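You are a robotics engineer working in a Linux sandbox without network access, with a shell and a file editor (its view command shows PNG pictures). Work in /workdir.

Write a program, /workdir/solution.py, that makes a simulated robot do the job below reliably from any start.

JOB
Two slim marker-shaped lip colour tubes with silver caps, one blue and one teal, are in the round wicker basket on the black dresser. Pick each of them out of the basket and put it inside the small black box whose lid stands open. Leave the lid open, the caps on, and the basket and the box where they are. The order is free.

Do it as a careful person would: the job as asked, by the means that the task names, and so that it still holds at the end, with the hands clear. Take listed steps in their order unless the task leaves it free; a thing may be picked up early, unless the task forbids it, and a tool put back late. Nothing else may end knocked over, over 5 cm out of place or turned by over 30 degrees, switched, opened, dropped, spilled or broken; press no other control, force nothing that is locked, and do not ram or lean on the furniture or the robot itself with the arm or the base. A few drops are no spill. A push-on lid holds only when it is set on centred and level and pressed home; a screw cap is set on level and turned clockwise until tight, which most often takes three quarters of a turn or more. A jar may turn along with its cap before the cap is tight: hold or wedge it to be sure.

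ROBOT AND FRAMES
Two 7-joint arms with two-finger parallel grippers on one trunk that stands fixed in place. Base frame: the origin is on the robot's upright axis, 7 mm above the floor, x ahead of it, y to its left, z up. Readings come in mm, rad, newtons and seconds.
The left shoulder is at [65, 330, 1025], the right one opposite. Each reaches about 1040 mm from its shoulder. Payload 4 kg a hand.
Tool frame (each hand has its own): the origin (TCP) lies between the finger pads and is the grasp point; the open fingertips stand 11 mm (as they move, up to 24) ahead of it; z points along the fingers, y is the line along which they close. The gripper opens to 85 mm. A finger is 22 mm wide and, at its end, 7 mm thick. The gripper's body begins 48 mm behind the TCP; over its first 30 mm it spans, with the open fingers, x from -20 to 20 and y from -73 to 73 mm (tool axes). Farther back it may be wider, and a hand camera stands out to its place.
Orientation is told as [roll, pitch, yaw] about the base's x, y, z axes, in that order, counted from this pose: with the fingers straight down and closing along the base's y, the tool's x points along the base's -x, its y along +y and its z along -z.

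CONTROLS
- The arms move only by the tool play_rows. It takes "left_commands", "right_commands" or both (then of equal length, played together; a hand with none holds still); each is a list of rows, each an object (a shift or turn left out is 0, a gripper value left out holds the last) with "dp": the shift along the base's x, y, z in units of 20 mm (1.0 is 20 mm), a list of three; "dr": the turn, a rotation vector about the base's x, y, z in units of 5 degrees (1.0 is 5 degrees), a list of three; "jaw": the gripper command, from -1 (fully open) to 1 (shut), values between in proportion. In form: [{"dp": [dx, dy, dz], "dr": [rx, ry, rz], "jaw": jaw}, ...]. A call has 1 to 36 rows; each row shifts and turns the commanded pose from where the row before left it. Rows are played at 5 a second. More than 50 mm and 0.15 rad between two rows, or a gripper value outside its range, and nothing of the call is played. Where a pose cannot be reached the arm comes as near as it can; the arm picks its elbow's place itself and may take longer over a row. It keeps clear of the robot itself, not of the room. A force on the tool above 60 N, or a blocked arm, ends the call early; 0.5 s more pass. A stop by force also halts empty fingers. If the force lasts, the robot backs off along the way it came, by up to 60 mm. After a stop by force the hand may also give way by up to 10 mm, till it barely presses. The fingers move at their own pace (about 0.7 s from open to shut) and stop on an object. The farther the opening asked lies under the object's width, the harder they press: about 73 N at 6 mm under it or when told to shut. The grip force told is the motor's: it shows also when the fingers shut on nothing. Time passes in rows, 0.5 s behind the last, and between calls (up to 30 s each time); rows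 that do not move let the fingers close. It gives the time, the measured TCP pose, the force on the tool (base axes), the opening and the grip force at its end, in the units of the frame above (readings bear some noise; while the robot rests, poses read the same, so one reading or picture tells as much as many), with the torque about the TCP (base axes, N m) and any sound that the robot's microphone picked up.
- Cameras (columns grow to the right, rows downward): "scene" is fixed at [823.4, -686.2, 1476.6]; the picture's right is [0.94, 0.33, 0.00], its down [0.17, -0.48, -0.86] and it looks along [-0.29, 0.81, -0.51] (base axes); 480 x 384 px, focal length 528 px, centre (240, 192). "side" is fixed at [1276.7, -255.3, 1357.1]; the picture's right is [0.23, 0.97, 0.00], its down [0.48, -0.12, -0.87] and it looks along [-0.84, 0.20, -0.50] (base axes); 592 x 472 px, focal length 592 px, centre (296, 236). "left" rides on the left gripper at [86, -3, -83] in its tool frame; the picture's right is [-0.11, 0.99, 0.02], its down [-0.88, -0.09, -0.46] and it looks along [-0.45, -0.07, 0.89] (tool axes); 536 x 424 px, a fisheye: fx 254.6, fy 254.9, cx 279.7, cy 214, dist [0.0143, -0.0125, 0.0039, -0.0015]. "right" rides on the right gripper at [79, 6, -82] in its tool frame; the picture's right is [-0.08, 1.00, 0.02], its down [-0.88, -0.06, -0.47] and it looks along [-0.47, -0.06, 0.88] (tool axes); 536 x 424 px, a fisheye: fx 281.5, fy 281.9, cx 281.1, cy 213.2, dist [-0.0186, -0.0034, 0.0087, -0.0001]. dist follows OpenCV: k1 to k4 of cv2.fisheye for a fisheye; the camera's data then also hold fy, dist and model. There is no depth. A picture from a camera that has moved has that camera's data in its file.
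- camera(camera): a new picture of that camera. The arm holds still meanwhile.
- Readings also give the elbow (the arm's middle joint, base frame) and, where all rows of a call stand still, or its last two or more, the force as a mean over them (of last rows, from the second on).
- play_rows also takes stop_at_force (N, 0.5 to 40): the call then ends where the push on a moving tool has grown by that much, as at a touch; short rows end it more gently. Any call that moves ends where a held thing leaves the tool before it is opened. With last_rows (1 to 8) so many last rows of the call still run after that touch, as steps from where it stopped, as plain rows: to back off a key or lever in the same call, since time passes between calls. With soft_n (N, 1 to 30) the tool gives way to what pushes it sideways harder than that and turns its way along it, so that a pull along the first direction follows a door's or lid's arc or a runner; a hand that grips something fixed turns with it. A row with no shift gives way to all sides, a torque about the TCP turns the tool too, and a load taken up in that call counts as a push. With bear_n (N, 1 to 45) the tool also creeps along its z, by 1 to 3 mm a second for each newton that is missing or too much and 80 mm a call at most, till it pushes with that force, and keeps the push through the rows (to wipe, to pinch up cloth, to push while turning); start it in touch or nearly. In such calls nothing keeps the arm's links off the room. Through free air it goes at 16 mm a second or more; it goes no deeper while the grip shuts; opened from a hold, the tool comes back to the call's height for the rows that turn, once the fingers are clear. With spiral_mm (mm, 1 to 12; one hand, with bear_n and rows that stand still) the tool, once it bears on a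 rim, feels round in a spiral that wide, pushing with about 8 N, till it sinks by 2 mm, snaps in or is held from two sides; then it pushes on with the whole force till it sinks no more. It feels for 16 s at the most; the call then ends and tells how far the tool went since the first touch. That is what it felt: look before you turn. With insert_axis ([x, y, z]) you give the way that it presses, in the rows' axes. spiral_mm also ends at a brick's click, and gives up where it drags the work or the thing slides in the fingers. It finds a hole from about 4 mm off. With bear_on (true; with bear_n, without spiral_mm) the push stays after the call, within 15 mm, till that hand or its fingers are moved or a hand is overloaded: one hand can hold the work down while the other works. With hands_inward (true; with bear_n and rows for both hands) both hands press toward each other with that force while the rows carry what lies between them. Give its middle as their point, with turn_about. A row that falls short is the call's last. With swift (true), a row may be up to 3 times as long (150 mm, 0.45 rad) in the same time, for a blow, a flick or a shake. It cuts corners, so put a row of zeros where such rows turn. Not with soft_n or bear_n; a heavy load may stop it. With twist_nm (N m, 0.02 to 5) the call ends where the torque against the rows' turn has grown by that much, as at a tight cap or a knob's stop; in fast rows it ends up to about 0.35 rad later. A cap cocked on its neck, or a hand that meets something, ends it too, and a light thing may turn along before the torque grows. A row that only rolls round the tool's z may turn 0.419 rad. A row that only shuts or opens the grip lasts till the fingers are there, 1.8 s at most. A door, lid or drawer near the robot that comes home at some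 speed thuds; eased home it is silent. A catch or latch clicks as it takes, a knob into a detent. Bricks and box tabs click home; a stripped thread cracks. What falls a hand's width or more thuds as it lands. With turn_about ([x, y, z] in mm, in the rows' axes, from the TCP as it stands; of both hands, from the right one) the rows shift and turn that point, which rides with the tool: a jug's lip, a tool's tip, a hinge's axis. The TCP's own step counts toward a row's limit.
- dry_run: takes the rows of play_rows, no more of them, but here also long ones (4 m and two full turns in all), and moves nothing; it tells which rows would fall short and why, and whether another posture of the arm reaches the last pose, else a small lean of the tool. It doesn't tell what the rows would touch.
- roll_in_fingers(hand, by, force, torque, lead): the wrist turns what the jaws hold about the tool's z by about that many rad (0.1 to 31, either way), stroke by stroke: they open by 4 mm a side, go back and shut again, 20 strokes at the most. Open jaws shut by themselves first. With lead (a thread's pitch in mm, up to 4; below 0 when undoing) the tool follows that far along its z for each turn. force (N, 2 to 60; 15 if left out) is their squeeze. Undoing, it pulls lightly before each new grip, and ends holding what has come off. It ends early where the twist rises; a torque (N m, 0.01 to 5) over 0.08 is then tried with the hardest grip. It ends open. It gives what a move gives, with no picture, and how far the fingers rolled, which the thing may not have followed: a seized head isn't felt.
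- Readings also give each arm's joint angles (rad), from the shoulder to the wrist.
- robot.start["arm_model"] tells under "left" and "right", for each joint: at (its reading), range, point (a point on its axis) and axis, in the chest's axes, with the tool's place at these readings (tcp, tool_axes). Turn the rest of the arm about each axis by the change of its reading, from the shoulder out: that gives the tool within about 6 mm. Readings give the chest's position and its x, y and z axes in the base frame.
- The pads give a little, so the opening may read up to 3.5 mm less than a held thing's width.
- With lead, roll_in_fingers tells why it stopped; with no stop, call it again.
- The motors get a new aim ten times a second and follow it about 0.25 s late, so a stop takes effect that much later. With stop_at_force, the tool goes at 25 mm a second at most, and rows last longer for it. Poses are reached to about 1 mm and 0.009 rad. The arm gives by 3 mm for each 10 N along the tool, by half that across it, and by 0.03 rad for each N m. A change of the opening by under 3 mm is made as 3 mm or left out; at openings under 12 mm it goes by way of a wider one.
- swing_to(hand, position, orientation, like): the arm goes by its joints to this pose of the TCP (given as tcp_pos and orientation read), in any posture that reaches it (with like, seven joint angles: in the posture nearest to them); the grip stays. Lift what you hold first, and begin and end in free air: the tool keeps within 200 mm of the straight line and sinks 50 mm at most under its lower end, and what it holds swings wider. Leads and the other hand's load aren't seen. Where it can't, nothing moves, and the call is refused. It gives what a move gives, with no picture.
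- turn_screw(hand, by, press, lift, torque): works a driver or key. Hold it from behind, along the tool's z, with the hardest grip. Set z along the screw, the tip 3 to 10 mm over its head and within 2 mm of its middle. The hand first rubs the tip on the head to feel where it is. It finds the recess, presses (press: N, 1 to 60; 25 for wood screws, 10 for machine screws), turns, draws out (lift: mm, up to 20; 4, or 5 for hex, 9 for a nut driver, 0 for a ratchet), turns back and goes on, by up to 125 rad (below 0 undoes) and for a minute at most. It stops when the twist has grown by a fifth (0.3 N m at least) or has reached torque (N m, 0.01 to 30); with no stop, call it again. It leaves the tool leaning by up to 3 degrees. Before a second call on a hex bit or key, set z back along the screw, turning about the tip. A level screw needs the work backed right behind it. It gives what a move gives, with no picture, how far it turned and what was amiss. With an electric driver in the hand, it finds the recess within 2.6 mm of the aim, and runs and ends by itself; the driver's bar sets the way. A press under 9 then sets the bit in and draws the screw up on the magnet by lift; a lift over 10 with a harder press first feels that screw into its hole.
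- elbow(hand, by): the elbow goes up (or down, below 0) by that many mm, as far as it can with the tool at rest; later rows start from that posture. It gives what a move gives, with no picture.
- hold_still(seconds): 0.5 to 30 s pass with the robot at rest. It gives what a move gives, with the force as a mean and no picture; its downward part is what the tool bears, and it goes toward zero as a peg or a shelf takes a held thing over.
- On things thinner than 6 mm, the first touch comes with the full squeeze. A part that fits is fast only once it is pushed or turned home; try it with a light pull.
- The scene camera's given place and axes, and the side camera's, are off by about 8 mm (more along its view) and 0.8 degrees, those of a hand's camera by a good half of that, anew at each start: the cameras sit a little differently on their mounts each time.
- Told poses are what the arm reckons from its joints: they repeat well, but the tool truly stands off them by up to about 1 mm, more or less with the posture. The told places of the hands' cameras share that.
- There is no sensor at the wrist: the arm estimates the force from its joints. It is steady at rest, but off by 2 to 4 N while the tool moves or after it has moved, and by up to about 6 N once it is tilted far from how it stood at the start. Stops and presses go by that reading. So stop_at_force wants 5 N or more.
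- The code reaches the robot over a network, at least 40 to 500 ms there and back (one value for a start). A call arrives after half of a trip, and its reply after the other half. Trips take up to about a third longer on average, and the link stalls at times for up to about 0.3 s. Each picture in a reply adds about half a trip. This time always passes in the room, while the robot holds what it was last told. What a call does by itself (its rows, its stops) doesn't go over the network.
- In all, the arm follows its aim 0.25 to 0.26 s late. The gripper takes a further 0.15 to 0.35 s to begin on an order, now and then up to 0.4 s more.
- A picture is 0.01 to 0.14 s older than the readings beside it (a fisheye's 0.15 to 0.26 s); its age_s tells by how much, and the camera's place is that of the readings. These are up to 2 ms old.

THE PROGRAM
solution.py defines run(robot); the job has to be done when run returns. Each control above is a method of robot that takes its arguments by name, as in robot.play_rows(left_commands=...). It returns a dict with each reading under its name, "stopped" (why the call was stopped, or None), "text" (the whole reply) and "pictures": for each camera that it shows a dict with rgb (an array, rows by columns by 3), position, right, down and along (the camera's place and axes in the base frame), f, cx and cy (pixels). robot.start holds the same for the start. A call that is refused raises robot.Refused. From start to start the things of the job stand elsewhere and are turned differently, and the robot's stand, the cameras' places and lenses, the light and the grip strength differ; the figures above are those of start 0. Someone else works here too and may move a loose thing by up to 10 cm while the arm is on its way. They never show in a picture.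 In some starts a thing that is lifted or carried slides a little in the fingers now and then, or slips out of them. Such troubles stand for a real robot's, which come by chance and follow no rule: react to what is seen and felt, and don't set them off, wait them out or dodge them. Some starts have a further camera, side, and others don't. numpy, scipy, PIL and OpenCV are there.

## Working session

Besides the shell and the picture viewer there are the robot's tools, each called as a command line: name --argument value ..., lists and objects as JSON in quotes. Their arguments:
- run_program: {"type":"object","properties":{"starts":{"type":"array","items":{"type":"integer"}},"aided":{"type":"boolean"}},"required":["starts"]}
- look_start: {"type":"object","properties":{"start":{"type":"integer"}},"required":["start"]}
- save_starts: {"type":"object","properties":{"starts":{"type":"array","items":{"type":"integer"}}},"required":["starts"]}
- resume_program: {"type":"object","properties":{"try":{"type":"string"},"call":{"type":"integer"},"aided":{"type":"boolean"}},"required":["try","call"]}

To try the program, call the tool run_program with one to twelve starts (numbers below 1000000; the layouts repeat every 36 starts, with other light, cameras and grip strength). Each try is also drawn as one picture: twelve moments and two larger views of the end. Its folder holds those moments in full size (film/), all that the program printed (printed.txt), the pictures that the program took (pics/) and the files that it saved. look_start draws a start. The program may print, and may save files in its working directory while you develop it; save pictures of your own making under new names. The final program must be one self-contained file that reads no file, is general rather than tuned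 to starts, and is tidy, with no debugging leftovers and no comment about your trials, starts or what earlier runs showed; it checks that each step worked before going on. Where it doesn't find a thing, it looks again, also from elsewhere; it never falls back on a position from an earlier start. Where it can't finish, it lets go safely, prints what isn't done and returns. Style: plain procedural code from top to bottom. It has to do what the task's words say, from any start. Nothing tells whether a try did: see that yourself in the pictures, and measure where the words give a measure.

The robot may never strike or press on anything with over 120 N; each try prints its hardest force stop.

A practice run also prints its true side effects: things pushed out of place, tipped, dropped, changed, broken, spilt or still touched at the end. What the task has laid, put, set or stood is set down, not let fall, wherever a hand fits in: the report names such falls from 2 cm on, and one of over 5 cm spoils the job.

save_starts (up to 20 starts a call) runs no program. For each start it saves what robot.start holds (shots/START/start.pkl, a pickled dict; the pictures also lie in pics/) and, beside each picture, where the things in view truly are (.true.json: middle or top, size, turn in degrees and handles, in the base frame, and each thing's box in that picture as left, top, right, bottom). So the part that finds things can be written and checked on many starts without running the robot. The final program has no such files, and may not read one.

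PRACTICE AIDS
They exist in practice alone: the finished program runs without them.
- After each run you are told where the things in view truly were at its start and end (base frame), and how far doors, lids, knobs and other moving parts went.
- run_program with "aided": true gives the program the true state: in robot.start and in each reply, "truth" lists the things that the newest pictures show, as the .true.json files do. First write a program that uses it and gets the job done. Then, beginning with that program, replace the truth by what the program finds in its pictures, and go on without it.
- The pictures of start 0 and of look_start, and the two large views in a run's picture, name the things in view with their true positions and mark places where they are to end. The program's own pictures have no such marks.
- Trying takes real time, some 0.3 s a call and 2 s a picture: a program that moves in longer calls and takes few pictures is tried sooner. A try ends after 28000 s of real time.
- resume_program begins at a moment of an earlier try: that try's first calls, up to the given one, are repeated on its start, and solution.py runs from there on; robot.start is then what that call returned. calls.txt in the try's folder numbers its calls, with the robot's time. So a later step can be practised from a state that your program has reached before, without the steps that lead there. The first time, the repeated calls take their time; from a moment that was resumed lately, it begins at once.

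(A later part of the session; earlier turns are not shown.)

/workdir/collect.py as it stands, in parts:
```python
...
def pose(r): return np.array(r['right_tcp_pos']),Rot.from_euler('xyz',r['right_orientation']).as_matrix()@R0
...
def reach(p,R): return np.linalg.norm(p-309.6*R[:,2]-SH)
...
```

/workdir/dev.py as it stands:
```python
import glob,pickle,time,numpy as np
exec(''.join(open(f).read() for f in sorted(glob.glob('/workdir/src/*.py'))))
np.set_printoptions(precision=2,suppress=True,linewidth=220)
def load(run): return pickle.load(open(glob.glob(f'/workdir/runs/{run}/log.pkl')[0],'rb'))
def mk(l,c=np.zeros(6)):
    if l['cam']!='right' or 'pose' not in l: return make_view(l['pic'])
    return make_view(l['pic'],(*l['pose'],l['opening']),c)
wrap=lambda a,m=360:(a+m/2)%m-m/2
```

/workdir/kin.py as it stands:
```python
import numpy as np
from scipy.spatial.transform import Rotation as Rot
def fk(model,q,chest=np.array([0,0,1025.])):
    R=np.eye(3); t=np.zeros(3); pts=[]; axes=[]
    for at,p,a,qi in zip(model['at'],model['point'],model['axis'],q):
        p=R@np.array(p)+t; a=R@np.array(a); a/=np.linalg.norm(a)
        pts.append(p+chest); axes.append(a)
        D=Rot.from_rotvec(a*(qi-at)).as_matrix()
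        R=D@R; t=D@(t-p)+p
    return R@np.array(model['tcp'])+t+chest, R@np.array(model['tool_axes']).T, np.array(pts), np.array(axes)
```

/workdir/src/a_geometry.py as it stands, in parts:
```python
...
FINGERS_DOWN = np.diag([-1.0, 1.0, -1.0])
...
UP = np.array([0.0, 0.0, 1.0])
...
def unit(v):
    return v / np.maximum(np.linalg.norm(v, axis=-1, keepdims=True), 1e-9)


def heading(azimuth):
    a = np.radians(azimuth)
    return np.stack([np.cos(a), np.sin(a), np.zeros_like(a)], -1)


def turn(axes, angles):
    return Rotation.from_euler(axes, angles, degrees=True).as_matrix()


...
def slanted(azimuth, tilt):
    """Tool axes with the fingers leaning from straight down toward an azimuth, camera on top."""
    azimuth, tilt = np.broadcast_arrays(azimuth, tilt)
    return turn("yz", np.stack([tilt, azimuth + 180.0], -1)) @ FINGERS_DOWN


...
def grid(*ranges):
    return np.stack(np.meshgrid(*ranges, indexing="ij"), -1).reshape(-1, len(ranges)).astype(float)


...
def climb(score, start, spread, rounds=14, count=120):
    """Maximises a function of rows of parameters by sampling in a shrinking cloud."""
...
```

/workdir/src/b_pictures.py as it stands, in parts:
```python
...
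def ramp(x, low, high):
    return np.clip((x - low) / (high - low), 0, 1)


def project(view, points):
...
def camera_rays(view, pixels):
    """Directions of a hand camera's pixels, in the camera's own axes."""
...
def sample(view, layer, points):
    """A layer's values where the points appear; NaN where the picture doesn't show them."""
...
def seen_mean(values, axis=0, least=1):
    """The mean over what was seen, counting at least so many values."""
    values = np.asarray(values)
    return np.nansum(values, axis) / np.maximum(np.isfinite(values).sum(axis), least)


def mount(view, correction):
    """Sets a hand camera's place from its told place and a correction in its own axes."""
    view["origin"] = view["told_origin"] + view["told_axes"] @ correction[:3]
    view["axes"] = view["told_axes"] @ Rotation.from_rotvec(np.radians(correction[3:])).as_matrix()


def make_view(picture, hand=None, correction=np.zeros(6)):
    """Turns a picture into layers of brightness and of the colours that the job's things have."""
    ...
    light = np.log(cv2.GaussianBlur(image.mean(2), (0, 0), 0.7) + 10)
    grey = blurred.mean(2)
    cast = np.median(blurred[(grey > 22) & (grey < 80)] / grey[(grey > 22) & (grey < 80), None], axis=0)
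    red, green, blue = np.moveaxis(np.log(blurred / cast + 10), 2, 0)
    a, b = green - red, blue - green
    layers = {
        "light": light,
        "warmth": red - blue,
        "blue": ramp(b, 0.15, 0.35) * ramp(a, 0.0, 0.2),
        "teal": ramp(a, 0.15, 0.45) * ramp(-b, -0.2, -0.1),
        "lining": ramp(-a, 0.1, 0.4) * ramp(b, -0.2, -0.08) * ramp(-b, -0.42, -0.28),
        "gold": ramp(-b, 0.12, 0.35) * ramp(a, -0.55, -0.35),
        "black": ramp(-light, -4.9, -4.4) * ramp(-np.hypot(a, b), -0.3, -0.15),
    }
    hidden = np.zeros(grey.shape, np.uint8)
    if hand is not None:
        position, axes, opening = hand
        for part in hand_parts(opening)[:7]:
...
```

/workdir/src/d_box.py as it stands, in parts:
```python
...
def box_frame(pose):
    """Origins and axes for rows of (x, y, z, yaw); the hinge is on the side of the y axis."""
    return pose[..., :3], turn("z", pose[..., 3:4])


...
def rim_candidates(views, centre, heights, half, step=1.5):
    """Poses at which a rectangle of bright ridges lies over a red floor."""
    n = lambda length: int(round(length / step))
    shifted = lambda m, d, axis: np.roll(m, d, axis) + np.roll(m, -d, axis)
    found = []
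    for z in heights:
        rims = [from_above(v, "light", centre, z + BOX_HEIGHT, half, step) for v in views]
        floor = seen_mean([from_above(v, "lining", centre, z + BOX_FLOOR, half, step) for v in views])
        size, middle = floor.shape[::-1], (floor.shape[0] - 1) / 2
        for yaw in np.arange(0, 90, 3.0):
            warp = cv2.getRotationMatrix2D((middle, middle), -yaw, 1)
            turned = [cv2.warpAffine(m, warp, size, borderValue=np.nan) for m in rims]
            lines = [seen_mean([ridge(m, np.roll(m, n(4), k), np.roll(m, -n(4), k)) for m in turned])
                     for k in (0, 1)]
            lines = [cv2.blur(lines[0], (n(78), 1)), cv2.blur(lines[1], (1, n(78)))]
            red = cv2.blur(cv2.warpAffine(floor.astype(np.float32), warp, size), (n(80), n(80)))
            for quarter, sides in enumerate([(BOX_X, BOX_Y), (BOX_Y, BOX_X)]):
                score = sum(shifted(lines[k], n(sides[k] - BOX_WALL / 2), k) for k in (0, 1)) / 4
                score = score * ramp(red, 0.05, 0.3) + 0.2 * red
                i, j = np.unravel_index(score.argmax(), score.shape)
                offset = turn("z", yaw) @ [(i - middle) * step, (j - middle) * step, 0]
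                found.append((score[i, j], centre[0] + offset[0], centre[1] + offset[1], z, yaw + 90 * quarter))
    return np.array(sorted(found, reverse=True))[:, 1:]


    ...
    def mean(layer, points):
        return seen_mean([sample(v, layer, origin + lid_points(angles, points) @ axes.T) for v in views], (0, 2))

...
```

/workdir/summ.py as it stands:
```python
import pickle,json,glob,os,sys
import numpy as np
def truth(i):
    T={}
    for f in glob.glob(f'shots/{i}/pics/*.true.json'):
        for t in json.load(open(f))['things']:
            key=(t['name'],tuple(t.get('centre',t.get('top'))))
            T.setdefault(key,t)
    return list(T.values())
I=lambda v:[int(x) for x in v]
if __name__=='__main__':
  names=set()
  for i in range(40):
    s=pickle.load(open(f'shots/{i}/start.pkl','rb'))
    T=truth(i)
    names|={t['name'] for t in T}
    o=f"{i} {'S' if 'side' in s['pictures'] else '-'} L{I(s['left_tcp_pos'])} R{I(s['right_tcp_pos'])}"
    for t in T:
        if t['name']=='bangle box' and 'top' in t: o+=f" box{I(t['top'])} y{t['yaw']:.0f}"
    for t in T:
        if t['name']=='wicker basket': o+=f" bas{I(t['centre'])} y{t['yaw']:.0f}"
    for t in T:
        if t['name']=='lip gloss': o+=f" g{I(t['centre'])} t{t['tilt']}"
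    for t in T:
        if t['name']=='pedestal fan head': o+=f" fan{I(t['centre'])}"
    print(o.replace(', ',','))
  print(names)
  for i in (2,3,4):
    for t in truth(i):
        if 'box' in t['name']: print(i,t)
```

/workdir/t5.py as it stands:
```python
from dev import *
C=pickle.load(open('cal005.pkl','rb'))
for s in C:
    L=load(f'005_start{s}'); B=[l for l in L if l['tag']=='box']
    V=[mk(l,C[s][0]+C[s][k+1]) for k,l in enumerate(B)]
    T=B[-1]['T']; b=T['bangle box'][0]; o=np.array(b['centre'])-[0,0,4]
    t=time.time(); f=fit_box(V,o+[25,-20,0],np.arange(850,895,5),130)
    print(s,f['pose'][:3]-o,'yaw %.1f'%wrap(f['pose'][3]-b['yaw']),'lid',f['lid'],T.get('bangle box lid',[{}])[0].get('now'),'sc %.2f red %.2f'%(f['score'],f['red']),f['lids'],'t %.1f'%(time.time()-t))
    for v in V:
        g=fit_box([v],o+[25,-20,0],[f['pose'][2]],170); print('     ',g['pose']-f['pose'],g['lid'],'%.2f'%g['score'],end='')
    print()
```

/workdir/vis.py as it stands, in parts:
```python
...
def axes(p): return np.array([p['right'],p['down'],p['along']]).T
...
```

```bash
cd /workdir && python3 - <<'E'
import re
s=open('src/a_geometry.py').read()
s=s.replace('''def turn(axes, angles):
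    return Rotation.from_euler(axes, angles, degrees=True).as_matrix()
''','''def turn(axis, angle):
    """Rotation matrices about the given axes by the given angles."""
    vectors = np.asarray(axis) * np.radians(angle)[..., None]
    return Rotation.from_rotvec(vectors.reshape(-1, 3)).as_matrix().reshape(vectors.shape + (3,))
''')
s=s.replace('''    azimuth, tilt = np.broadcast_arrays(azimuth, tilt)
    return turn("yz", np.stack([tilt, azimuth + 180.0], -1)) @ FINGERS_DOWN
''','''    return turn(UP, azimuth + 180.0) @ turn((0, 1, 0), tilt) @ FINGERS_DOWN
''')
open('src/a_geometry.py','w').write(s)
s=open('src/d_box.py').read()
s=s.replace('turn("z", pose[..., 3:4])','turn(UP, pose[..., 3])').replace('turn("z", yaw)','turn(UP, yaw)')
open('src/d_box.py','w').write(s)
E
python3 t5.py
```

```text
1 [-0.05 -2.18 -1.83] yaw 0.2 lid 98.0 98.6 sc 0.78 red 0.65 [0.48 1.24] t 0.7
      [ 0.34  0.48 -0.    0.28] 98.0 0.63      [-0.16 -0.85 -0.    0.28] 97.5 0.92      [-0.23 -0.33 -0.   -0.22] 98.5 0.81      [-0.03  0.48 -0.   -0.15] 98.0 0.86
2 [-1.48 -0.86  0.86] yaw -0.1 lid 97.0 98.2 sc 0.90 red 0.74 [1.38 0.69] t 0.7
      [-0.14 -0.05  0.   -0.24] 97.5 0.87      [ 0.05 -0.19  0.   -0.13] 96.5 0.83      [-0.25 -0.16  0.   -0.15] 97.5 0.93      [   0.29    0.27    0.   -180.09] 118.5 0.99
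4 [-0.63 -0.33 -2.15] yaw 0.4 lid 107.0 107.3 sc 0.92 red 0.70 [0.45 1.47] t 0.7
      [ 0.1   0.02  0.   -0.05] 106.5 0.82      [-0.32 -0.4   0.    0.9 ] 107.5 0.92      [-0.17 -0.01  0.    0.21] 106.0 0.95      [-0.03  0.18  0.   -0.32] 107.0 1.04
5 [-0.28 -1.45 -1.95] yaw 0.4 lid 103.0 102.6 sc 0.96 red 0.80 [1.4 0.4] t 0.7
      [-0.13  0.51  0.   -0.26] 103.0 1.05      [-0.18 -0.33  0.    0.73] 103.0 0.97      [ 0.23  0.06  0.   -0.36] 103.0 0.84      [ 0.03 -0.06  0.    0.23] 103.0 1.02
7 [-1.09 -0.23  0.26] yaw 0.4 lid 108.0 None sc 0.93 red 0.75 [1.16 0.38] t 0.7
      [ 0.57 -0.23  0.   -0.15] 108.0 1.03      [-0.17 -0.3   0.    0.6 ] 110.0 0.98      [ -0.44   0.1    0.   360.07] 105.5 0.70      [-0.12  0.06  0.   -0.15] 112.5 1.07
8 [ 0.75 -0.92 -1.92] yaw 0.6 lid 109.0 110.0 sc 0.75 red 0.72 [0.45 1.42] t 0.7
      [ 0.68  0.35 -0.    0.4 ] 108.5 0.74      [-0.42 -0.9  -0.   -0.04] 110.0 0.77      [-0.41  0.39 -0.   -0.61] 108.5 0.80      [-0.41 -0.82 -0.   -0.75] 108.0 0.90
9 [ 1.01 -0.4   0.37] yaw -0.6 lid 107.0 None sc 0.76 red 0.70 [0.46 1.48] t 0.7
      [-0.43 -0.9   0.    0.34] 108.0 0.87      [-0.33  0.44  0.    0.33] 106.5 0.64      [ 0.19  0.05  0.   -0.4 ] 107.5 0.62      [0.14 0.13 0.   0.36] 106.5 0.91
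10 [-0.66 -1.83  1.21] yaw -0.4 lid 106.5 106.4 sc 0.94 red 0.65 [0.34 1.42] t 0.7
      [ 0.21  0.16 -0.   -0.91] 106.0 0.90      [-0.86  0.83 -0.    0.37] 106.5 1.09      [-0.19 -0.77 -0.    0.01] 105.5 0.98      [ 0.43  0.78 -0.   -0.14] 106.5 0.92
11 [ 0.15 -1.49 -1.29] yaw 0.2 lid 105.0 None sc 0.96 red 0.73 [1.44 0.46] t 0.7
      [ 0.37  0.35  0.   -0.21] 105.0 0.95      [ 0.01 -0.32  0.    0.46] 105.5 0.92      [-0.14 -0.07  0.    0.26] 104.5 0.94      [ 0.22  0.    0.   -0.48] 104.5 1.08
16 [-2.36 -0.62  0.95] yaw -0.3 lid 101.5 None sc 0.85 red 0.52 [1.13 0.46] t 0.7
      [ 0.29 -0.4   0.   -0.86] 102.0 0.80      [-0.   -0.12  0.    0.47] 99.5 0.95      [-0.74  0.35  0.    0.55] 102.0 0.75      [ 0.3  -0.24  0.    0.34] 101.5 1.05
19 [ 0.58 -0.55 -1.69] yaw 0.4 lid 109.0 110.0 sc 0.90 red 0.63 [0.53 1.2 ] t 0.7
      [-0.04  0.03  0.   -0.28] 109.5 0.90      [ 0.14 -0.61  0.    0.22] 107.0 0.87      [-0.34 -0.01  0.    0.01] 110.0 0.88      [-0.06  0.35  0.    0.04] 107.5 1.01
```

```bash
cd /workdir && cat > t6.py <<'E'
from dev import *
C=pickle.load(open('cal005.pkl','rb'))
rows=[]
def crop(v,P,w=60,sc=2.2):
    u,vv=project(v,P).astype(int); out=[]
    lay=np.stack([np.nan_to_num(v['blue'],nan=.3),np.nan_to_num(v['teal'],nan=.3),np.nan_to_num(ramp(v['warmth'],0,1)*.6,nan=.3)],-1)*255
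    for im in ((255*(v['rgb'][...,::-1]/255.)**0.75),lay):
        im=cv2.getRectSubPix(im.astype('u1'),(2*w,2*w),(float(u),float(vv)))
        out.append(cv2.resize(im,(260,260),interpolation=cv2.INTER_CUBIC))
    return out
for s,tags in ((1,('tubes','pre0','final')),(2,('tubes','pre0','final')),(4,('tubes','pre0','lost')),(7,('tubes','pre0','box')),(19,('tubes','pre0','final'))):
    L=load(f'005_start{s}'); r=[]
    for t in tags:
        l=[l for l in L if l['tag']==t and l['cam']=='right']
        if not l: r+=[np.zeros((260,260,3),'u1')]*2; continue
        l=l[-1] if t!='pre0' else l[0]
        v=mk(l,C[s][0]); P=np.mean([x['centre'] for x in l['T']['lip gloss']],0)+[0,0,15]
        r+=crop(v,P)
    rows.append(np.hstack(r))
cv2.imwrite('pics/s.png',np.vstack(rows))
E
python3 t6.py
```

```text
(no output)
```

View /workdir/pics/s.png

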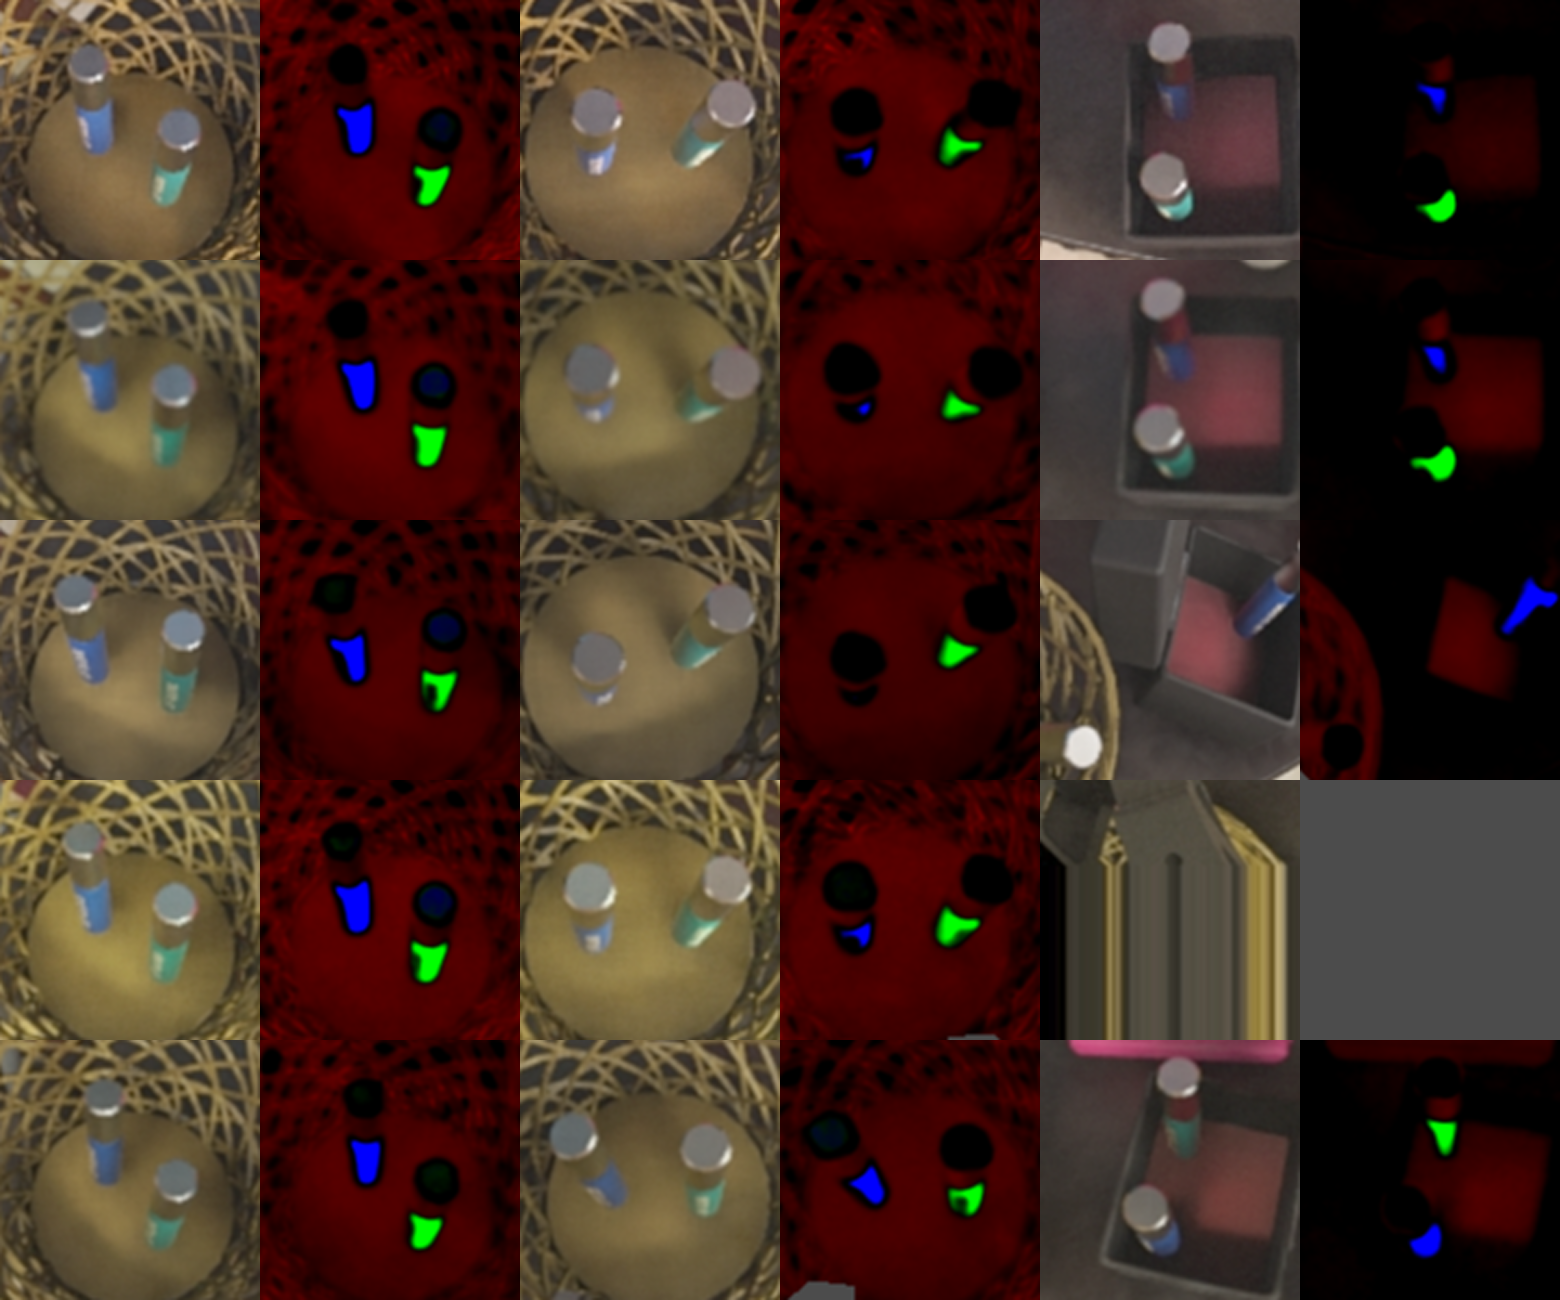

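```bash
cd /workdir && sed -i 's/"blue": ramp(b, 0.15, 0.35) \* ramp(a, 0.0, 0.2),/"blue": ramp(b, 0.15, 0.33) * ramp(a, -0.15, 0.05),/; s/"teal": ramp(a, 0.15, 0.45) \* ramp(-b, -0.2, -0.1),/"teal": ramp(a, 0.12, 0.35) * ramp(-b, -0.17, -0.07),/' src/b_pictures.py && cat > src/e_tubes.py <<'E'
# ---------------------------------------------------------------- the tubes

def contrast(view, inside, outside):
    """The strength, from 0 to 1, of the edges between pairs of points."""
    light, warmth = [sample(view, k, inside) - sample(view, k, outside) for k in ("light", "warmth")]
    return np.tanh(np.hypot(light, warmth) / 0.5)


def cap_score(view, tops, axes):
    """High where the round outline of a cap's top is seen."""
    first = unit(np.cross(axes, (0.3, 0.9, 0.1)))
    second = np.cross(axes, first)
    circle = heading(np.arange(0, 360, 15.0))
    spokes = circle[:, :1] * first[:, None] + circle[:, 1:2] * second[:, None]
    blur = np.linalg.norm(tops - view["origin"], axis=-1)[:, None, None] * 1.6 / view["focal"][0]
    ring = lambda radius: tops[:, None] + radius * spokes
    edge = contrast(view, ring(TUBE_RADIUS - blur), ring(TUBE_RADIUS + blur))
    face = contrast(view, ring(TUBE_RADIUS - 1.5 * blur - 1), ring(2.0))
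    return seen_mean(edge - 0.5 * face, 1, 12)


def tube_evidence(views, colour, feet, axes):
    """For rows of tube poses: how well the body's colour, its outline and the cap's top are seen."""
    body, outline, caps, weights = [], [], [], []
    for view in views:
        sight = unit(view["origin"] - feet - 32 * axes)
        side = np.cross(axes, sight)
        slant = np.linalg.norm(side, axis=-1)
        side = unit(side)
        front = np.cross(side, axes)

        def surface(along, across):
            s, u = grid(along, across).T[..., None]
            bulge = np.sqrt(np.maximum(TUBE_RADIUS ** 2 - u ** 2, 0))
            return feet[:, None] + s * axes[:, None] + u * side[:, None] + bulge * front[:, None]

        along = np.linspace(5, BODY_LENGTH - 5, 7)
        within = sample(view, colour, surface(along, (-6, -3, 0, 3, 6)))
        beside = sample(view, colour, surface(along, (-13, 13)))
        beyond = sample(view, colour, surface((-7, BODY_LENGTH + 7), (-4, 0, 4)))
        body.append(seen_mean(within, 1) - 0.5 * seen_mean(beside, 1) - 0.4 * seen_mean(beyond, 1))
        outline.append(seen_mean(contrast(view, surface(along, (-7.2, 7.2)), surface(along, (-10.8, 10.8))), 1))
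        weights.append(ramp(slant, 0.1, 0.5) * np.isfinite(within).mean(1))
        caps.append(cap_score(view, feet + TUBE_LENGTH * axes, axes) * ramp((sight * axes).sum(1), 0.1, 0.5))
    total = np.maximum(np.sum(weights, 0), 0.4 * len(views))
    return (np.sum(np.multiply(body, weights), 0) / total,
            np.sum(np.multiply(outline, weights), 0) / total, np.mean(caps, 0))


def tube_score(views, colour, feet, axes, level):
    body, outline, cap = tube_evidence(views, colour, feet, axes)
    lowest = feet[:, 2] + np.minimum(TUBE_LENGTH * axes[:, 2], 0) - TUBE_RADIUS * np.hypot(axes[:, 0], axes[:, 1])
    afloat = ramp(np.abs(lowest - level - 3), 4, 16)
    return body + 0.5 * outline + 0.8 * cap - 0.3 * afloat


def body_points(views, colour, centre, half, level):
    """Places, best first and apart from each other, where all views show the tube's colour."""
    side = np.arange(-half, half + 1, 5.0)
    points = grid(centre[0] + side, centre[1] + side, level + np.arange(10, 66, 5))
    values = np.array([sample(view, colour, points) for view in views])
    votes = seen_mean(np.sqrt(values), 0, 2).reshape(len(side), len(side), -1) ** 2
    votes = ndimage.gaussian_filter(votes, 1.0).ravel()
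    found = []
    while len(found) < 3 and votes.max() > 0.12:
        found.append(points[votes.argmax()])
        votes[np.linalg.norm(points - found[-1], axis=1) < 50] = 0
    return found


def fit_tube(views, colour, centre, half, level):
    """The foot and the axis (toward the cap) of a tube in any resting pose, or None."""
    leans = grid(np.arange(0, 360, 15), np.arange(0, 91, 7.5))
    directions = -slanted(leans[:, 0] + 180, leans[:, 1])[:, :, 2]
    free = lambda x: tube_score(views, colour, x[:, :3] - 49 * unit(x[:, 3:]), unit(x[:, 3:]), level)
    fits = []
    for point in body_points(views, colour, centre, half, level):
        starts = np.vstack([np.c_[point + (49 - s) * directions, directions] for s in range(8, 60, 6)])
        values = free(starts)
        for _ in range(4):
            start = starts[values.argmax()]
            fits.append(climb(free, start, (3, 3, 3, 0.07, 0.07, 0.07), 12, 100))
            values[starts[:, 3:] @ start[3:] > 0.96] = -np.inf
    if not fits:
        return None
    best, value = max(fits, key=lambda fit: fit[1])
    axis = unit(best[3:])
    foot = best[:3] - 49 * axis
    raw = np.degrees(np.arccos(axis[2]))
    if axis[2] > np.cos(np.radians(9)):
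        standing = lambda x: tube_score(views, colour, x, np.tile(UP, (len(x), 1)), level)
        foot, value = climb(standing, foot + TUBE_LENGTH * (axis - UP), (1.5, 1.5, 1.5), 10, 60)
        axis = UP
    return {"foot": foot, "axis": axis, "score": value, "raw": raw, "ev": np.ravel(tube_evidence(views, colour, foot[None], axis[None]))}


E
cat > t7.py <<'E'
from dev import *
C=pickle.load(open('cal005.pkl','rb'))
for s in C:
    L=load(f'005_start{s}'); B=[l for l in L if l['tag']=='tubes']+[l for l in L if l['tag']=='pre0'][:1]
    V=[mk(l,C[s][0]+(C[s][k+5] if k<2 else 0)) for k,l in enumerate(B)]
    T=B[-1]['T']; b=T['bangle box'][0]; z0=b['centre'][2]-4
    G=sorted([np.array(t['centre']) for t in T['lip gloss']],key=lambda g:-g[1])
    for c,g in zip(COLOURS,G):
        t=time.time(); f=fit_tube(V,c,np.mean(G,0)+[20,10,0],150,z0)
        print(s,c,f and (f['foot']+36*f['axis']-g,'raw %.1f sc %.2f'%(f['raw'],f['score']),f['ev']),'t %.1f'%(time.time()-t))
    B=[l for l in L if l['tag'] in('final',)]
    if B:
        V=[mk(l,C[s][0]) for l in B]; G=[np.array(t['centre']) for t in B[-1]['T']['lip gloss']]
        for c in COLOURS:
            f=fit_tube(V,c,b['centre'],150,z0)
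            print('    final',c,f and (min([f['foot']+36*f['axis']-g for g in G],key=np.linalg.norm),'raw %.1f sc %.2f'%(f['raw'],f['score']),f['ev']))
E
python3 t7.py
```

```text
1 blue (array([ 0.84, -0.15, -4.1 ]), 'raw 2.5 sc 1.52', array([0.53, 0.78, 0.76])) t 1.6
1 teal (array([ 0.28, -0.73, -4.07]), 'raw 1.7 sc 1.69', array([0.67, 0.75, 0.8 ])) t 1.6
    final blue (array([ 0.49,  0.12, -4.96]), 'raw 2.0 sc 1.41', array([0.42, 0.52, 0.91]))
    final teal (array([-2.98,  1.15, -3.77]), 'raw 11.6 sc 1.01', array([0.54, 0.6 , 0.22]))
2 blue (array([ 1.01, -0.86, -2.15]), 'raw 2.5 sc 1.48', array([0.58, 0.75, 0.65])) t 0.9
2 teal (array([ 0.11, -1.21, -0.7 ]), 'raw 1.5 sc 1.68', array([0.79, 0.65, 0.71])) t 2.4
    final blue (array([-0.91,  0.14,  1.18]), 'raw 3.5 sc 1.34', array([0.38, 0.52, 0.87]))
    final teal (array([-1.29,  3.59,  3.33]), 'raw 11.5 sc 1.09', array([0.65, 0.63, 0.16]))
4 blue (array([-0.09, -0.95, -1.38]), 'raw 1.2 sc 1.45', array([0.52, 0.71, 0.72])) t 0.9
4 teal (array([-0.38, -1.14, -1.46]), 'raw 1.4 sc 1.64', array([0.69, 0.66, 0.78])) t 2.3
5 blue (array([ 0.07, -0.56,  0.1 ]), 'raw 1.3 sc 1.65', array([0.79, 0.87, 0.52])) t 2.3
5 teal (array([ 0.09, -0.43, -0.65]), 'raw 1.2 sc 1.91', array([0.86, 0.8 , 0.81])) t 1.6
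7 blue (array([-0.13,  0.69, -0.99]), 'raw 1.7 sc 1.56', array([0.78, 0.84, 0.45])) t 2.3
7 teal (array([-0.57,  0.92, -1.68]), 'raw 1.1 sc 1.82', array([0.83, 0.75, 0.77])) t 1.6
8 blue (array([142.35,  90.35, -18.8 ]), 'raw 70.2 sc 0.73', array([0.27, 0.4 , 0.32])) t 2.1
8 teal (array([ 0.24, -1.61,  1.97]), 'raw 1.9 sc 1.47', array([0.75, 0.59, 0.54])) t 0.8
    final blue (array([-1.47, -0.24,  2.33]), 'raw 2.3 sc 1.46', array([0.52, 0.68, 0.75]))
    final teal (array([-10.22,   3.1 ,   0.06]), 'raw 20.6 sc 0.92', array([0.45, 0.54, 0.25]))
9 blue (array([ 0.96,  1.  , -0.97]), 'raw 1.1 sc 1.35', array([0.64, 0.73, 0.43])) t 2.3
9 teal (array([1.29, 0.92, 0.05]), 'raw 0.6 sc 1.19', array([0.56, 0.5 , 0.48])) t 1.6
10 blue (array([-1.51,  0.01, -0.8 ]), 'raw 1.5 sc 1.64', array([0.65, 0.79, 0.74])) t 2.3
10 teal (array([-0.98, -0.63, -0.11]), 'raw 1.2 sc 1.77', array([0.76, 0.69, 0.82])) t 1.6
11 blue (array([ 1.54,  2.66, -5.99]), 'raw 0.6 sc 1.42', array([0.68, 0.72, 0.48])) t 2.3
11 teal (array([ 0.31, -1.14,  0.42]), 'raw 0.1 sc 1.54', array([0.83, 0.7 , 0.45])) t 1.6
16 blue (array([ 0.27,  0.39, -4.97]), 'raw 2.0 sc 1.62', array([0.6 , 0.83, 0.75])) t 1.6
16 teal (array([ 0.06, -0.31, -4.7 ]), 'raw 0.9 sc 1.76', array([0.82, 0.76, 0.71])) t 1.6
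19 blue (array([ 0.56, -1.3 , -0.94]), 'raw 2.4 sc 1.44', array([0.54, 0.69, 0.69])) t 0.9
19 teal (array([ 2.  ,  0.04, -4.06]), 'raw 1.8 sc 1.53', array([0.71, 0.63, 0.62])) t 2.3
    final blue (array([2.31, 2.96, 3.69]), 'raw 11.2 sc 0.95', array([0.47, 0.66, 0.18]))
    final teal (array([-1.02, -0.58,  2.04]), 'raw 4.0 sc 1.17', array([0.29, 0.44, 0.83]))
```

```bash
cd /workdir && for s in 1 2 19; do echo == $s; grep -o " q \[.*" runs/005_start$s/printed.txt | awk 'NR%3==1' | tr -s ' ' | tr '\n' ';'; echo; done; cat > t8.py <<'E'
from dev import *
from kin import fk
m=pickle.load(open('shots/0/start.pkl','rb'))['arm_model']['right']
def posture(position, axes):
    x, y, z = position - HAND_LENGTH * axes[:, 2] - SHOULDER
    span = min(np.linalg.norm([x, y, z]), UPPER_ARM + FOREARM - 1)
    bend = np.arccos((span ** 2 - UPPER_ARM ** 2 - FOREARM ** 2) / (2 * UPPER_ARM * FOREARM))
    lift = np.arctan2(np.hypot(x, y), z) - np.arctan2(FOREARM * np.sin(bend), UPPER_ARM + FOREARM * np.cos(bend))
    swing = np.arctan2(y, x)
    w = Rotation.from_euler("ZY", [swing, lift + bend]).as_matrix().T @ axes @ np.diag([-1, -1, 1])
    return [swing, lift, 0.0, bend, -np.arctan2(w[1, 2], w[0, 2]), np.arccos(w[2, 2]), -np.arctan2(w[2, 1], -w[2, 0])]
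for p,az,t in (([800,0,1080],50,45),([500,-500,1000],-50,40),([700,100,950],10,20)):
    R=slanted(az,t); q=posture(np.array(p,float),R); P,A,_,_=fk(m,q); print(np.array(q),P-p,np.degrees(Rotation.from_matrix(A@R.T).as_rotvec()))
E
python3 t8.py; grep -n "time_s\|swing" runs/005_start1/calls.txt | head -5; tail -3 runs/005_start1/calls.txt | cut -c1-200
```

```text
== 1
 q [ 0.9 -0.5 1.2 1.9 -0.5 0.9 1.3]; q [ 0.8 0.7 0.8 1.3 -1.1 0.5 -0.1]; q [ 0.2 0.8 -0.2 0.9 -0.7 1.1 1.3]; q [ 0.9 0.9 0.4 1. -0.5 0.7 0.3]; q [ 0.6 1. 0.5 0.3 -0.5 1.1 0. ]; q [ 0.6 1.1 0.5 0.4 -0.5 1. 0.1]; q [ 0.9 0.8 0.4 0.9 -0.4 1.1 0.2]; q [ 0.7 1.1 0.4 0. -0.4 1.5 0. ]; q [ 0.5 1. 0.4 0.4 -0.4 1.2 0.1]; q [ 0.5 1.1 0.4 0.4 -0.4 1.2 0.1];
== 2
 q [ 0.9 -0.5 1.1 2. -0.5 0.9 1.3]; q [-0.7 -0.2 -0.1 2.2 -0.4 0.1 -0.5]; q [ 1.1 -1. 1.2 2. 0.4 0.9 0.7]; q [ 0.6 0.2 0.9 2. -0.4 0.5 0.4]; q [ 0.2 0.4 1. 1.4 -0.4 1.1 0.3]; q [ 0.1 0.5 0.9 1.8 -0.6 0.7 0.5]; q [ 0.7 -0.2 0.8 2. 0.3 0.8 -0.3]; q [ 0.7 0. 1. 1.7 -0.1 1. 0.1]; q [ 0.3 0.3 1.1 1.8 -0.5 0.8 0.4]; q [ 0.3 0.3 1.1 1.8 -0.5 0.8 0.4];
== 19
 q [ 0.9 -0.5 1.2 1.9 -0.5 0.9 1.3]; q [ 0.9 0.7 0.8 1.2 -1.1 0.5 -0.2]; q [ 0.2 0.7 -0.2 1. -0.7 1.1 1.4]; q [ 0.9 0.8 0.4 1.3 -0.6 0.5 0.4]; q [ 0.7 1. 0.6 0.3 -0.6 1. 0.1]; q [ 0.7 1.2 0.6 0.3 -0.6 0.9 0.1]; q [ 1.1 0.6 0.5 1.2 -0.5 0.8 0.3]; q [ 0.9 0.8 0.6 0.7 -0.5 1.2 0.2]; q [ 0.7 1.1 0.5 0.3 -0.5 1.2 0.1]; q [ 0.7 1.1 0.6 0.4 -0.6 1.2 0.1];
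[ 0.26  0.82  0.    0.8  -0.54  0.91  0.81] [-0.34  1.23  0.23] [-0.    0.    0.01]
[-0.06  0.17  0.    2.1   1.    0.59 -1.59] [-0.14  1.28 -0.19] [-0.    0.01  0.01]
[ 0.66  1.03  0.    0.54  0.17  1.26 -0.51] [-0.82  1.1   0.01] [-0.    0.01  0.01]
1:1 7.3 s swing_to
69 82.1 s camera
70 84.0 s play_rows
71 84.2 s camera
```

```bash
cd /workdir && df -h /workdir | tail -1; grep -B1 -A1 "left the tool" runs/005_start4/printed.txt | cut -c1-260; grep "^jaw" runs/005_start{1,2,8,19}/printed.txt | cut -c1-120 | head -8
cat > src/c_calibration.py <<'E'
# ---------------------------------------------------------------- the hand camera's true seat

def features(view):
    grey = cv2.cvtColor(view["rgb"], cv2.COLOR_RGB2GRAY)
    grey = (255 * (grey / 255.0) ** 0.7).astype(np.uint8)
    sift = cv2.SIFT_create(contrastThreshold=0.015, enable_precise_upscale=True)
    points, marks = sift.detectAndCompute(grey, np.isfinite(view["light"]).astype(np.uint8))
    return camera_rays(view, cv2.KeyPoint_convert(points)), np.sqrt(marks / marks.sum(1, keepdims=True))


def matched_rays(views):
    """For each pair of views, the rays in which both see the same features."""
    found = [features(view) for view in views]
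    pairs = []
    for i, j in itertools.combinations(range(len(views)), 2):
        (rays_i, marks_i), (rays_j, marks_j) = found[i], found[j]
        base = views[i]["origin"] - views[j]["origin"]
        if np.linalg.norm(base) < 25:
            continue
        planes = unit(np.cross(base, rays_i @ views[i]["axes"].T))
        unlike = 2 - 2 * marks_i @ marks_j.T
        unlike[np.abs(planes @ views[j]["axes"] @ rays_j.T) > 0.06] = 9
        partner = unlike.argmin(1)
        best, second = np.partition(unlike, 1, axis=1)[:, :2].T
        sure = (best < 0.2) & (best < 0.6 * second) & (unlike.argmin(0)[partner] == np.arange(len(partner)))
        pairs.append((views[i], views[j], rays_i[sure], rays_j[partner[sure]]))
    return pairs


def calibrate(views):
    """Finds the correction of the camera's seat that makes the views agree, and applies it."""
    pairs = matched_rays(views)
    spread = np.r_[[4.0] * 3, [0.4] * 3, np.tile([0.5] * 3 + [0.1] * 3, len(views))]

    def misfit(x):
        shared, *own = (x * spread).reshape(-1, 6)
        for view, extra in zip(views, own):
            mount(view, shared + extra)
        errors = []
        for one, other, a, b in pairs:
            a, b, base = a @ one["axes"].T, b @ other["axes"].T, unit(one["origin"] - other["origin"])
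            normal_a, normal_b = np.cross(base, a), np.cross(base, b)
            errors.append((normal_a * b).sum(1) / np.sqrt((normal_a ** 2 + normal_b ** 2).sum(1)))
        return views[0]["focal"][0] * np.concatenate(errors)

    x = np.zeros(len(spread))
    for tolerance in (4, 2, 1, 0.6, 0.5, 0.4, 0.4, 0.4):
        errors = misfit(x)
        slopes = np.array([misfit(x + 0.01 * e) - errors for e in np.eye(len(x))]) / 0.01
        weighted = slopes / (2 * (tolerance ** 2 + errors ** 2))
        x -= np.linalg.solve(weighted @ slopes.T + np.eye(len(x)), weighted @ errors + x)
    misfit(x)
    return (x * spread)[:6]


E
cat > src/c_survey.py <<'E'
# ---------------------------------------------------------------- the basket, and rough places

def ring(radius, height, count=16):
    return radius * heading(np.arange(count) * 360.0 / count) + height * UP


def mean_at(views, layer, centres, points, least=1):
    values = [sample(view, layer, centres[:, None] + points) for view in views]
    return seen_mean(values, (0, 2), least * len(points))


def best_places(score, count):
    """The best places for a score on the dresser, anywhere within the arm's reach."""
    places = grid(np.arange(330, 1020, 12), np.arange(-900, 450, 12), [DRESSER_NOMINAL])
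    distance = np.linalg.norm((places - SHOULDER)[:, :2], axis=1)
    places = places[(distance > 380) & (distance < 960)]
    values = score(places)
    found = []
    for _ in range(count):
        found.append(places[values.argmax()])
        values[np.linalg.norm(places - found[-1], axis=1) < 130] = -np.inf
    return found


def rough_basket_score(views, centres):
    """High for a golden bowl with something blue and something teal in it."""
    bowl = np.vstack([ring(30, 5, 6), ring(62, 30, 12), ring(78, 65), ring(88, 90)])
    around = np.vstack([ring(125, 20), ring(135, 90)])
    middle = np.vstack([ring(r, h, n) for r, n in ((14, 6), (32, 12)) for h in (25, 50)])
    wicker = mean_at(views, "gold", centres, bowl, 2) - mean_at(views, "gold", centres, around, 2)
    tubes = [ramp(mean_at(views, c, centres, middle, 2), 0, 0.04) for c in COLOURS]
    return wicker * (1 + sum(tubes))


def rough_box_score(views, centres):
    """High for a small red patch in black surroundings."""
    floor = grid([-24, 0, 24], [-24, 0, 24], [BOX_FLOOR])
    walls = np.vstack([ring(48, BOX_HEIGHT), ring(68, 25)])
    red = mean_at(views, "lining", centres, floor, 2) - mean_at(views, "lining", centres, ring(80, 10), 2)
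    return red * mean_at(views, "black", centres, walls, 1) ** 2


def fit_basket(views, near, level):
    """The middle of the basket's foot, or None if no basket is near that place."""
    def score(centres):
        edge = mean_at(views, "gold", centres, ring(BASKET_RIM - 2, BASKET_HEIGHT - 2, 40))
        edge -= mean_at(views, "gold", centres, ring(BASKET_RIM + 9, BASKET_HEIGHT + 2, 40))
        return edge + 0.5 * mean_at(views, "gold", centres, ring(BASKET_FOOT - 12, BASKET_FLOOR))

    side = np.arange(-150, 151, 5)
    starts = grid(near[0] + side, near[1] + side, [level])
    centre, value = climb(score, starts[score(starts).argmax()], (3, 3, 0), 8, 48)
    return centre, value


E
cat > t9.py <<'E'
from dev import *
from summ import truth
C=pickle.load(open('cal005.pkl','rb'))
for s in C:
    L=load(f'005_start{s}'); S=[l for l in L if l['tag']=='survey' or (l['tag']=='start' and l['cam']=='side')]
    V=[mk(l) for l in S]
    B=[l for l in L if l['tag']=='tubes']; T=B[-1]['T']; b=np.array(T['bangle box'][0]['centre']); m=np.mean([t['centre'] for t in T['lip gloss']],0)
    t=time.time(); o=f'{s} {len(V)}'
    for fn,g in ((rough_basket_score,m),(rough_box_score,b)):
        P=np.array(best_places(lambda c:fn(V,c),2)); o+=f' | {(P[0]-g)[:2]} {fn(V,P)}'
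    W=[mk(l,C[s][0]) for l in B]; c,v=fit_basket(W,m+[30,20,0],b[2]-4)
    print(o,'| fine',(c-m)[:2],'%.2f'%v,'t %.1f'%(time.time()-t))
bad=[]
for s in range(36):
    st=pickle.load(open(f'shots/{s}/start.pkl','rb')); V=[make_view(st['pictures'][c]) for c in ('scene','side') if c in st['pictures']]
    G=[t['centre'] for t in truth(s) if t['name']=='lip gloss']
    if not G: continue
    P=np.array(best_places(lambda c:rough_basket_score(V,c),2)); e=np.linalg.norm((P[0]-np.mean(G,0))[:2])
    bad.append((s,int(e),*rough_basket_score(V,P).round(2).tolist()))
print(bad)
E
python3 t9.py
```

```text
/dev/vda        252G  2.0G   80G   3% /
  TRUE lip gloss [([537.0, -635.0, 901.0], 0, -104.0, None), ([527.0, -424.0, 902.0], 1, -80.0, None)]
move 70.5 [ 525.9 -423.8 1100.7] err [-0.5  0.4  0.7] [-0.4 -0.  -0.2] stopped in row 6 (right hand): the held thing left the tool; the commanded pose is now the F [2.5, -1.5, -2.0] o 14.8 0.1 q [ 0.5  0.1  0.7  1.7 -0.1  0.9  0.1]
  TRUE lip gloss [([537.0, -635.0, 901.0], 0, -104.0, None), ([507.0, -457.0, 902.0], 25, -64.0, None)]
runs/005_start1/printed.txt:jaw 15 37.6 18.0 17.7 [-3.9, -2.0, 1.6] None
runs/005_start1/printed.txt:jaw 30 51.6 30.5 0.0 [-3.8, -3.4, -0.2] None
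runs/005_start1/printed.txt:jaw 15 62.1 18.0 17.0 [-1.1, -2.6, 1.8] None
runs/005_start1/printed.txt:jaw 30 76.5 30.5 0.2 [-2.2, -3.4, 1.0] None
runs/005_start1/printed.txt:jaw 85 82.0 85.2 0.1 [-0.7, -2.6, -0.2] None
runs/005_start2/printed.txt:jaw 15 34.3 18.4 27.8 [1.8, -0.1, 2.7] None
runs/005_start2/printed.txt:jaw 30 46.2 30.4 0.1 [1.9, 0.2, 3.3] None
runs/005_start2/printed.txt:jaw 15 56.1 18.4 27.8 [0.6, 0.5, 4.9] None
1 4 | [ -2.5 -12. ] [1.66 0.32] | [24. -7.] [0.26 0.05] | fine [-3.   -1.97] 1.14 t 0.3
2 4 | [-0.5 -0.5] [1.55 0.32] | [ 17. -21.] [0.11 0.06] | fine [-2.04 -1.57] 1.16 t 0.2
4 4 | [-12.5   3.5] [1.37 0.18] | [  7. -10.] [0.39 0.07] | fine [-3.04 -1.08] 1.12 t 0.3
5 4 | [-10.5  -7. ] [1.67 0.27] | [26.  8.] [0.3 0.1] | fine [ 2.05 -0.87] 1.17 t 0.3
7 4 | [-4. -2.] [1.8  0.15] | [10.  9.] [0.32 0.1 ] | fine [-0.95 -1.29] 1.26 t 0.3
8 4 | [-1. 11.] [1.01 0.21] | [ 0. 15.] [0.39 0.06] | fine [-2.04 -0.46] 0.88 t 0.3
9 4 | [8.5 9.5] [1.51 0.3 ] | [37. 18.] [0.18 0.09] | fine [ 1.09 -5.33] 0.96 t 0.3
10 4 | [-5.5 -3.5] [1.67 0.18] | [-1.  6.] [0.45 0.14] | fine [-2.26 -5.08] 0.97 t 0.3
11 4 | [-14.5 -15. ] [1.65 0.19] | [ 9. 25.] [0.25 0.08] | fine [ 2.21 -2.82] 1.23 t 0.3
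16 4 | [7. 8.] [1.75 0.17] | [6. 9.] [0.41 0.07] | fine [-4.08  1.58] 1.27 t 0.3
19 4 | [-7.  -8.5] [1.76 0.23] | [-399. -321.] [0.11 0.07] | fine [ 1.01 -5.13] 1.14 t 0.3
[(0, 14, 1.85, 0.36), (1, 2, 1.91, 0.38), (2, 0, 1.75, 0.22), (3, 7, 1.78, 0.12), (4, 12, 1.75, 0.26), (5, 14, 1.71, 0.42), (6, 17, 1.41, 0.32), (7, 4, 1.71, 0.24), (8, 23, 1.05, 0.29), (9, 12, 1.48, 0.4), (10, 10, 1.72, 0.11), (11, 20, 1.62, 0.2), (12, 3, 1.74, 0.26), (13, 8, 1.66, 0.34), (14, 15, 1.29, 0.28), (15, 13, 1.99, 0.22), (17, 8, 2.04, 0.14), (18, 12, 2.25, 0.22), (19, 11, 1.8, 0.25), (20, 6, 2.2, 0.15), (21, 9, 1.7, 0.33), (22, 11, 2.07, 0.21), (23, 5, 1.71, 0.33), (24, 3, 1.2, 0.3), (25, 7, 1.89, 0.25), (26, 9, 1.61, 0.31), (27, 27, 1.63, 0.35), (28, 25, 1.48, 0.22), (29, 26, 1.38, 0.29), (30, 5, 1.37, 0.37), (31, 6, 1.91, 0.15), (32, 4, 1.63, 0.17), (33, 28, 1.95, 0.25), (34, 8, 1.12, 0.23), (35, 5, 1.81, 0.17)]
```

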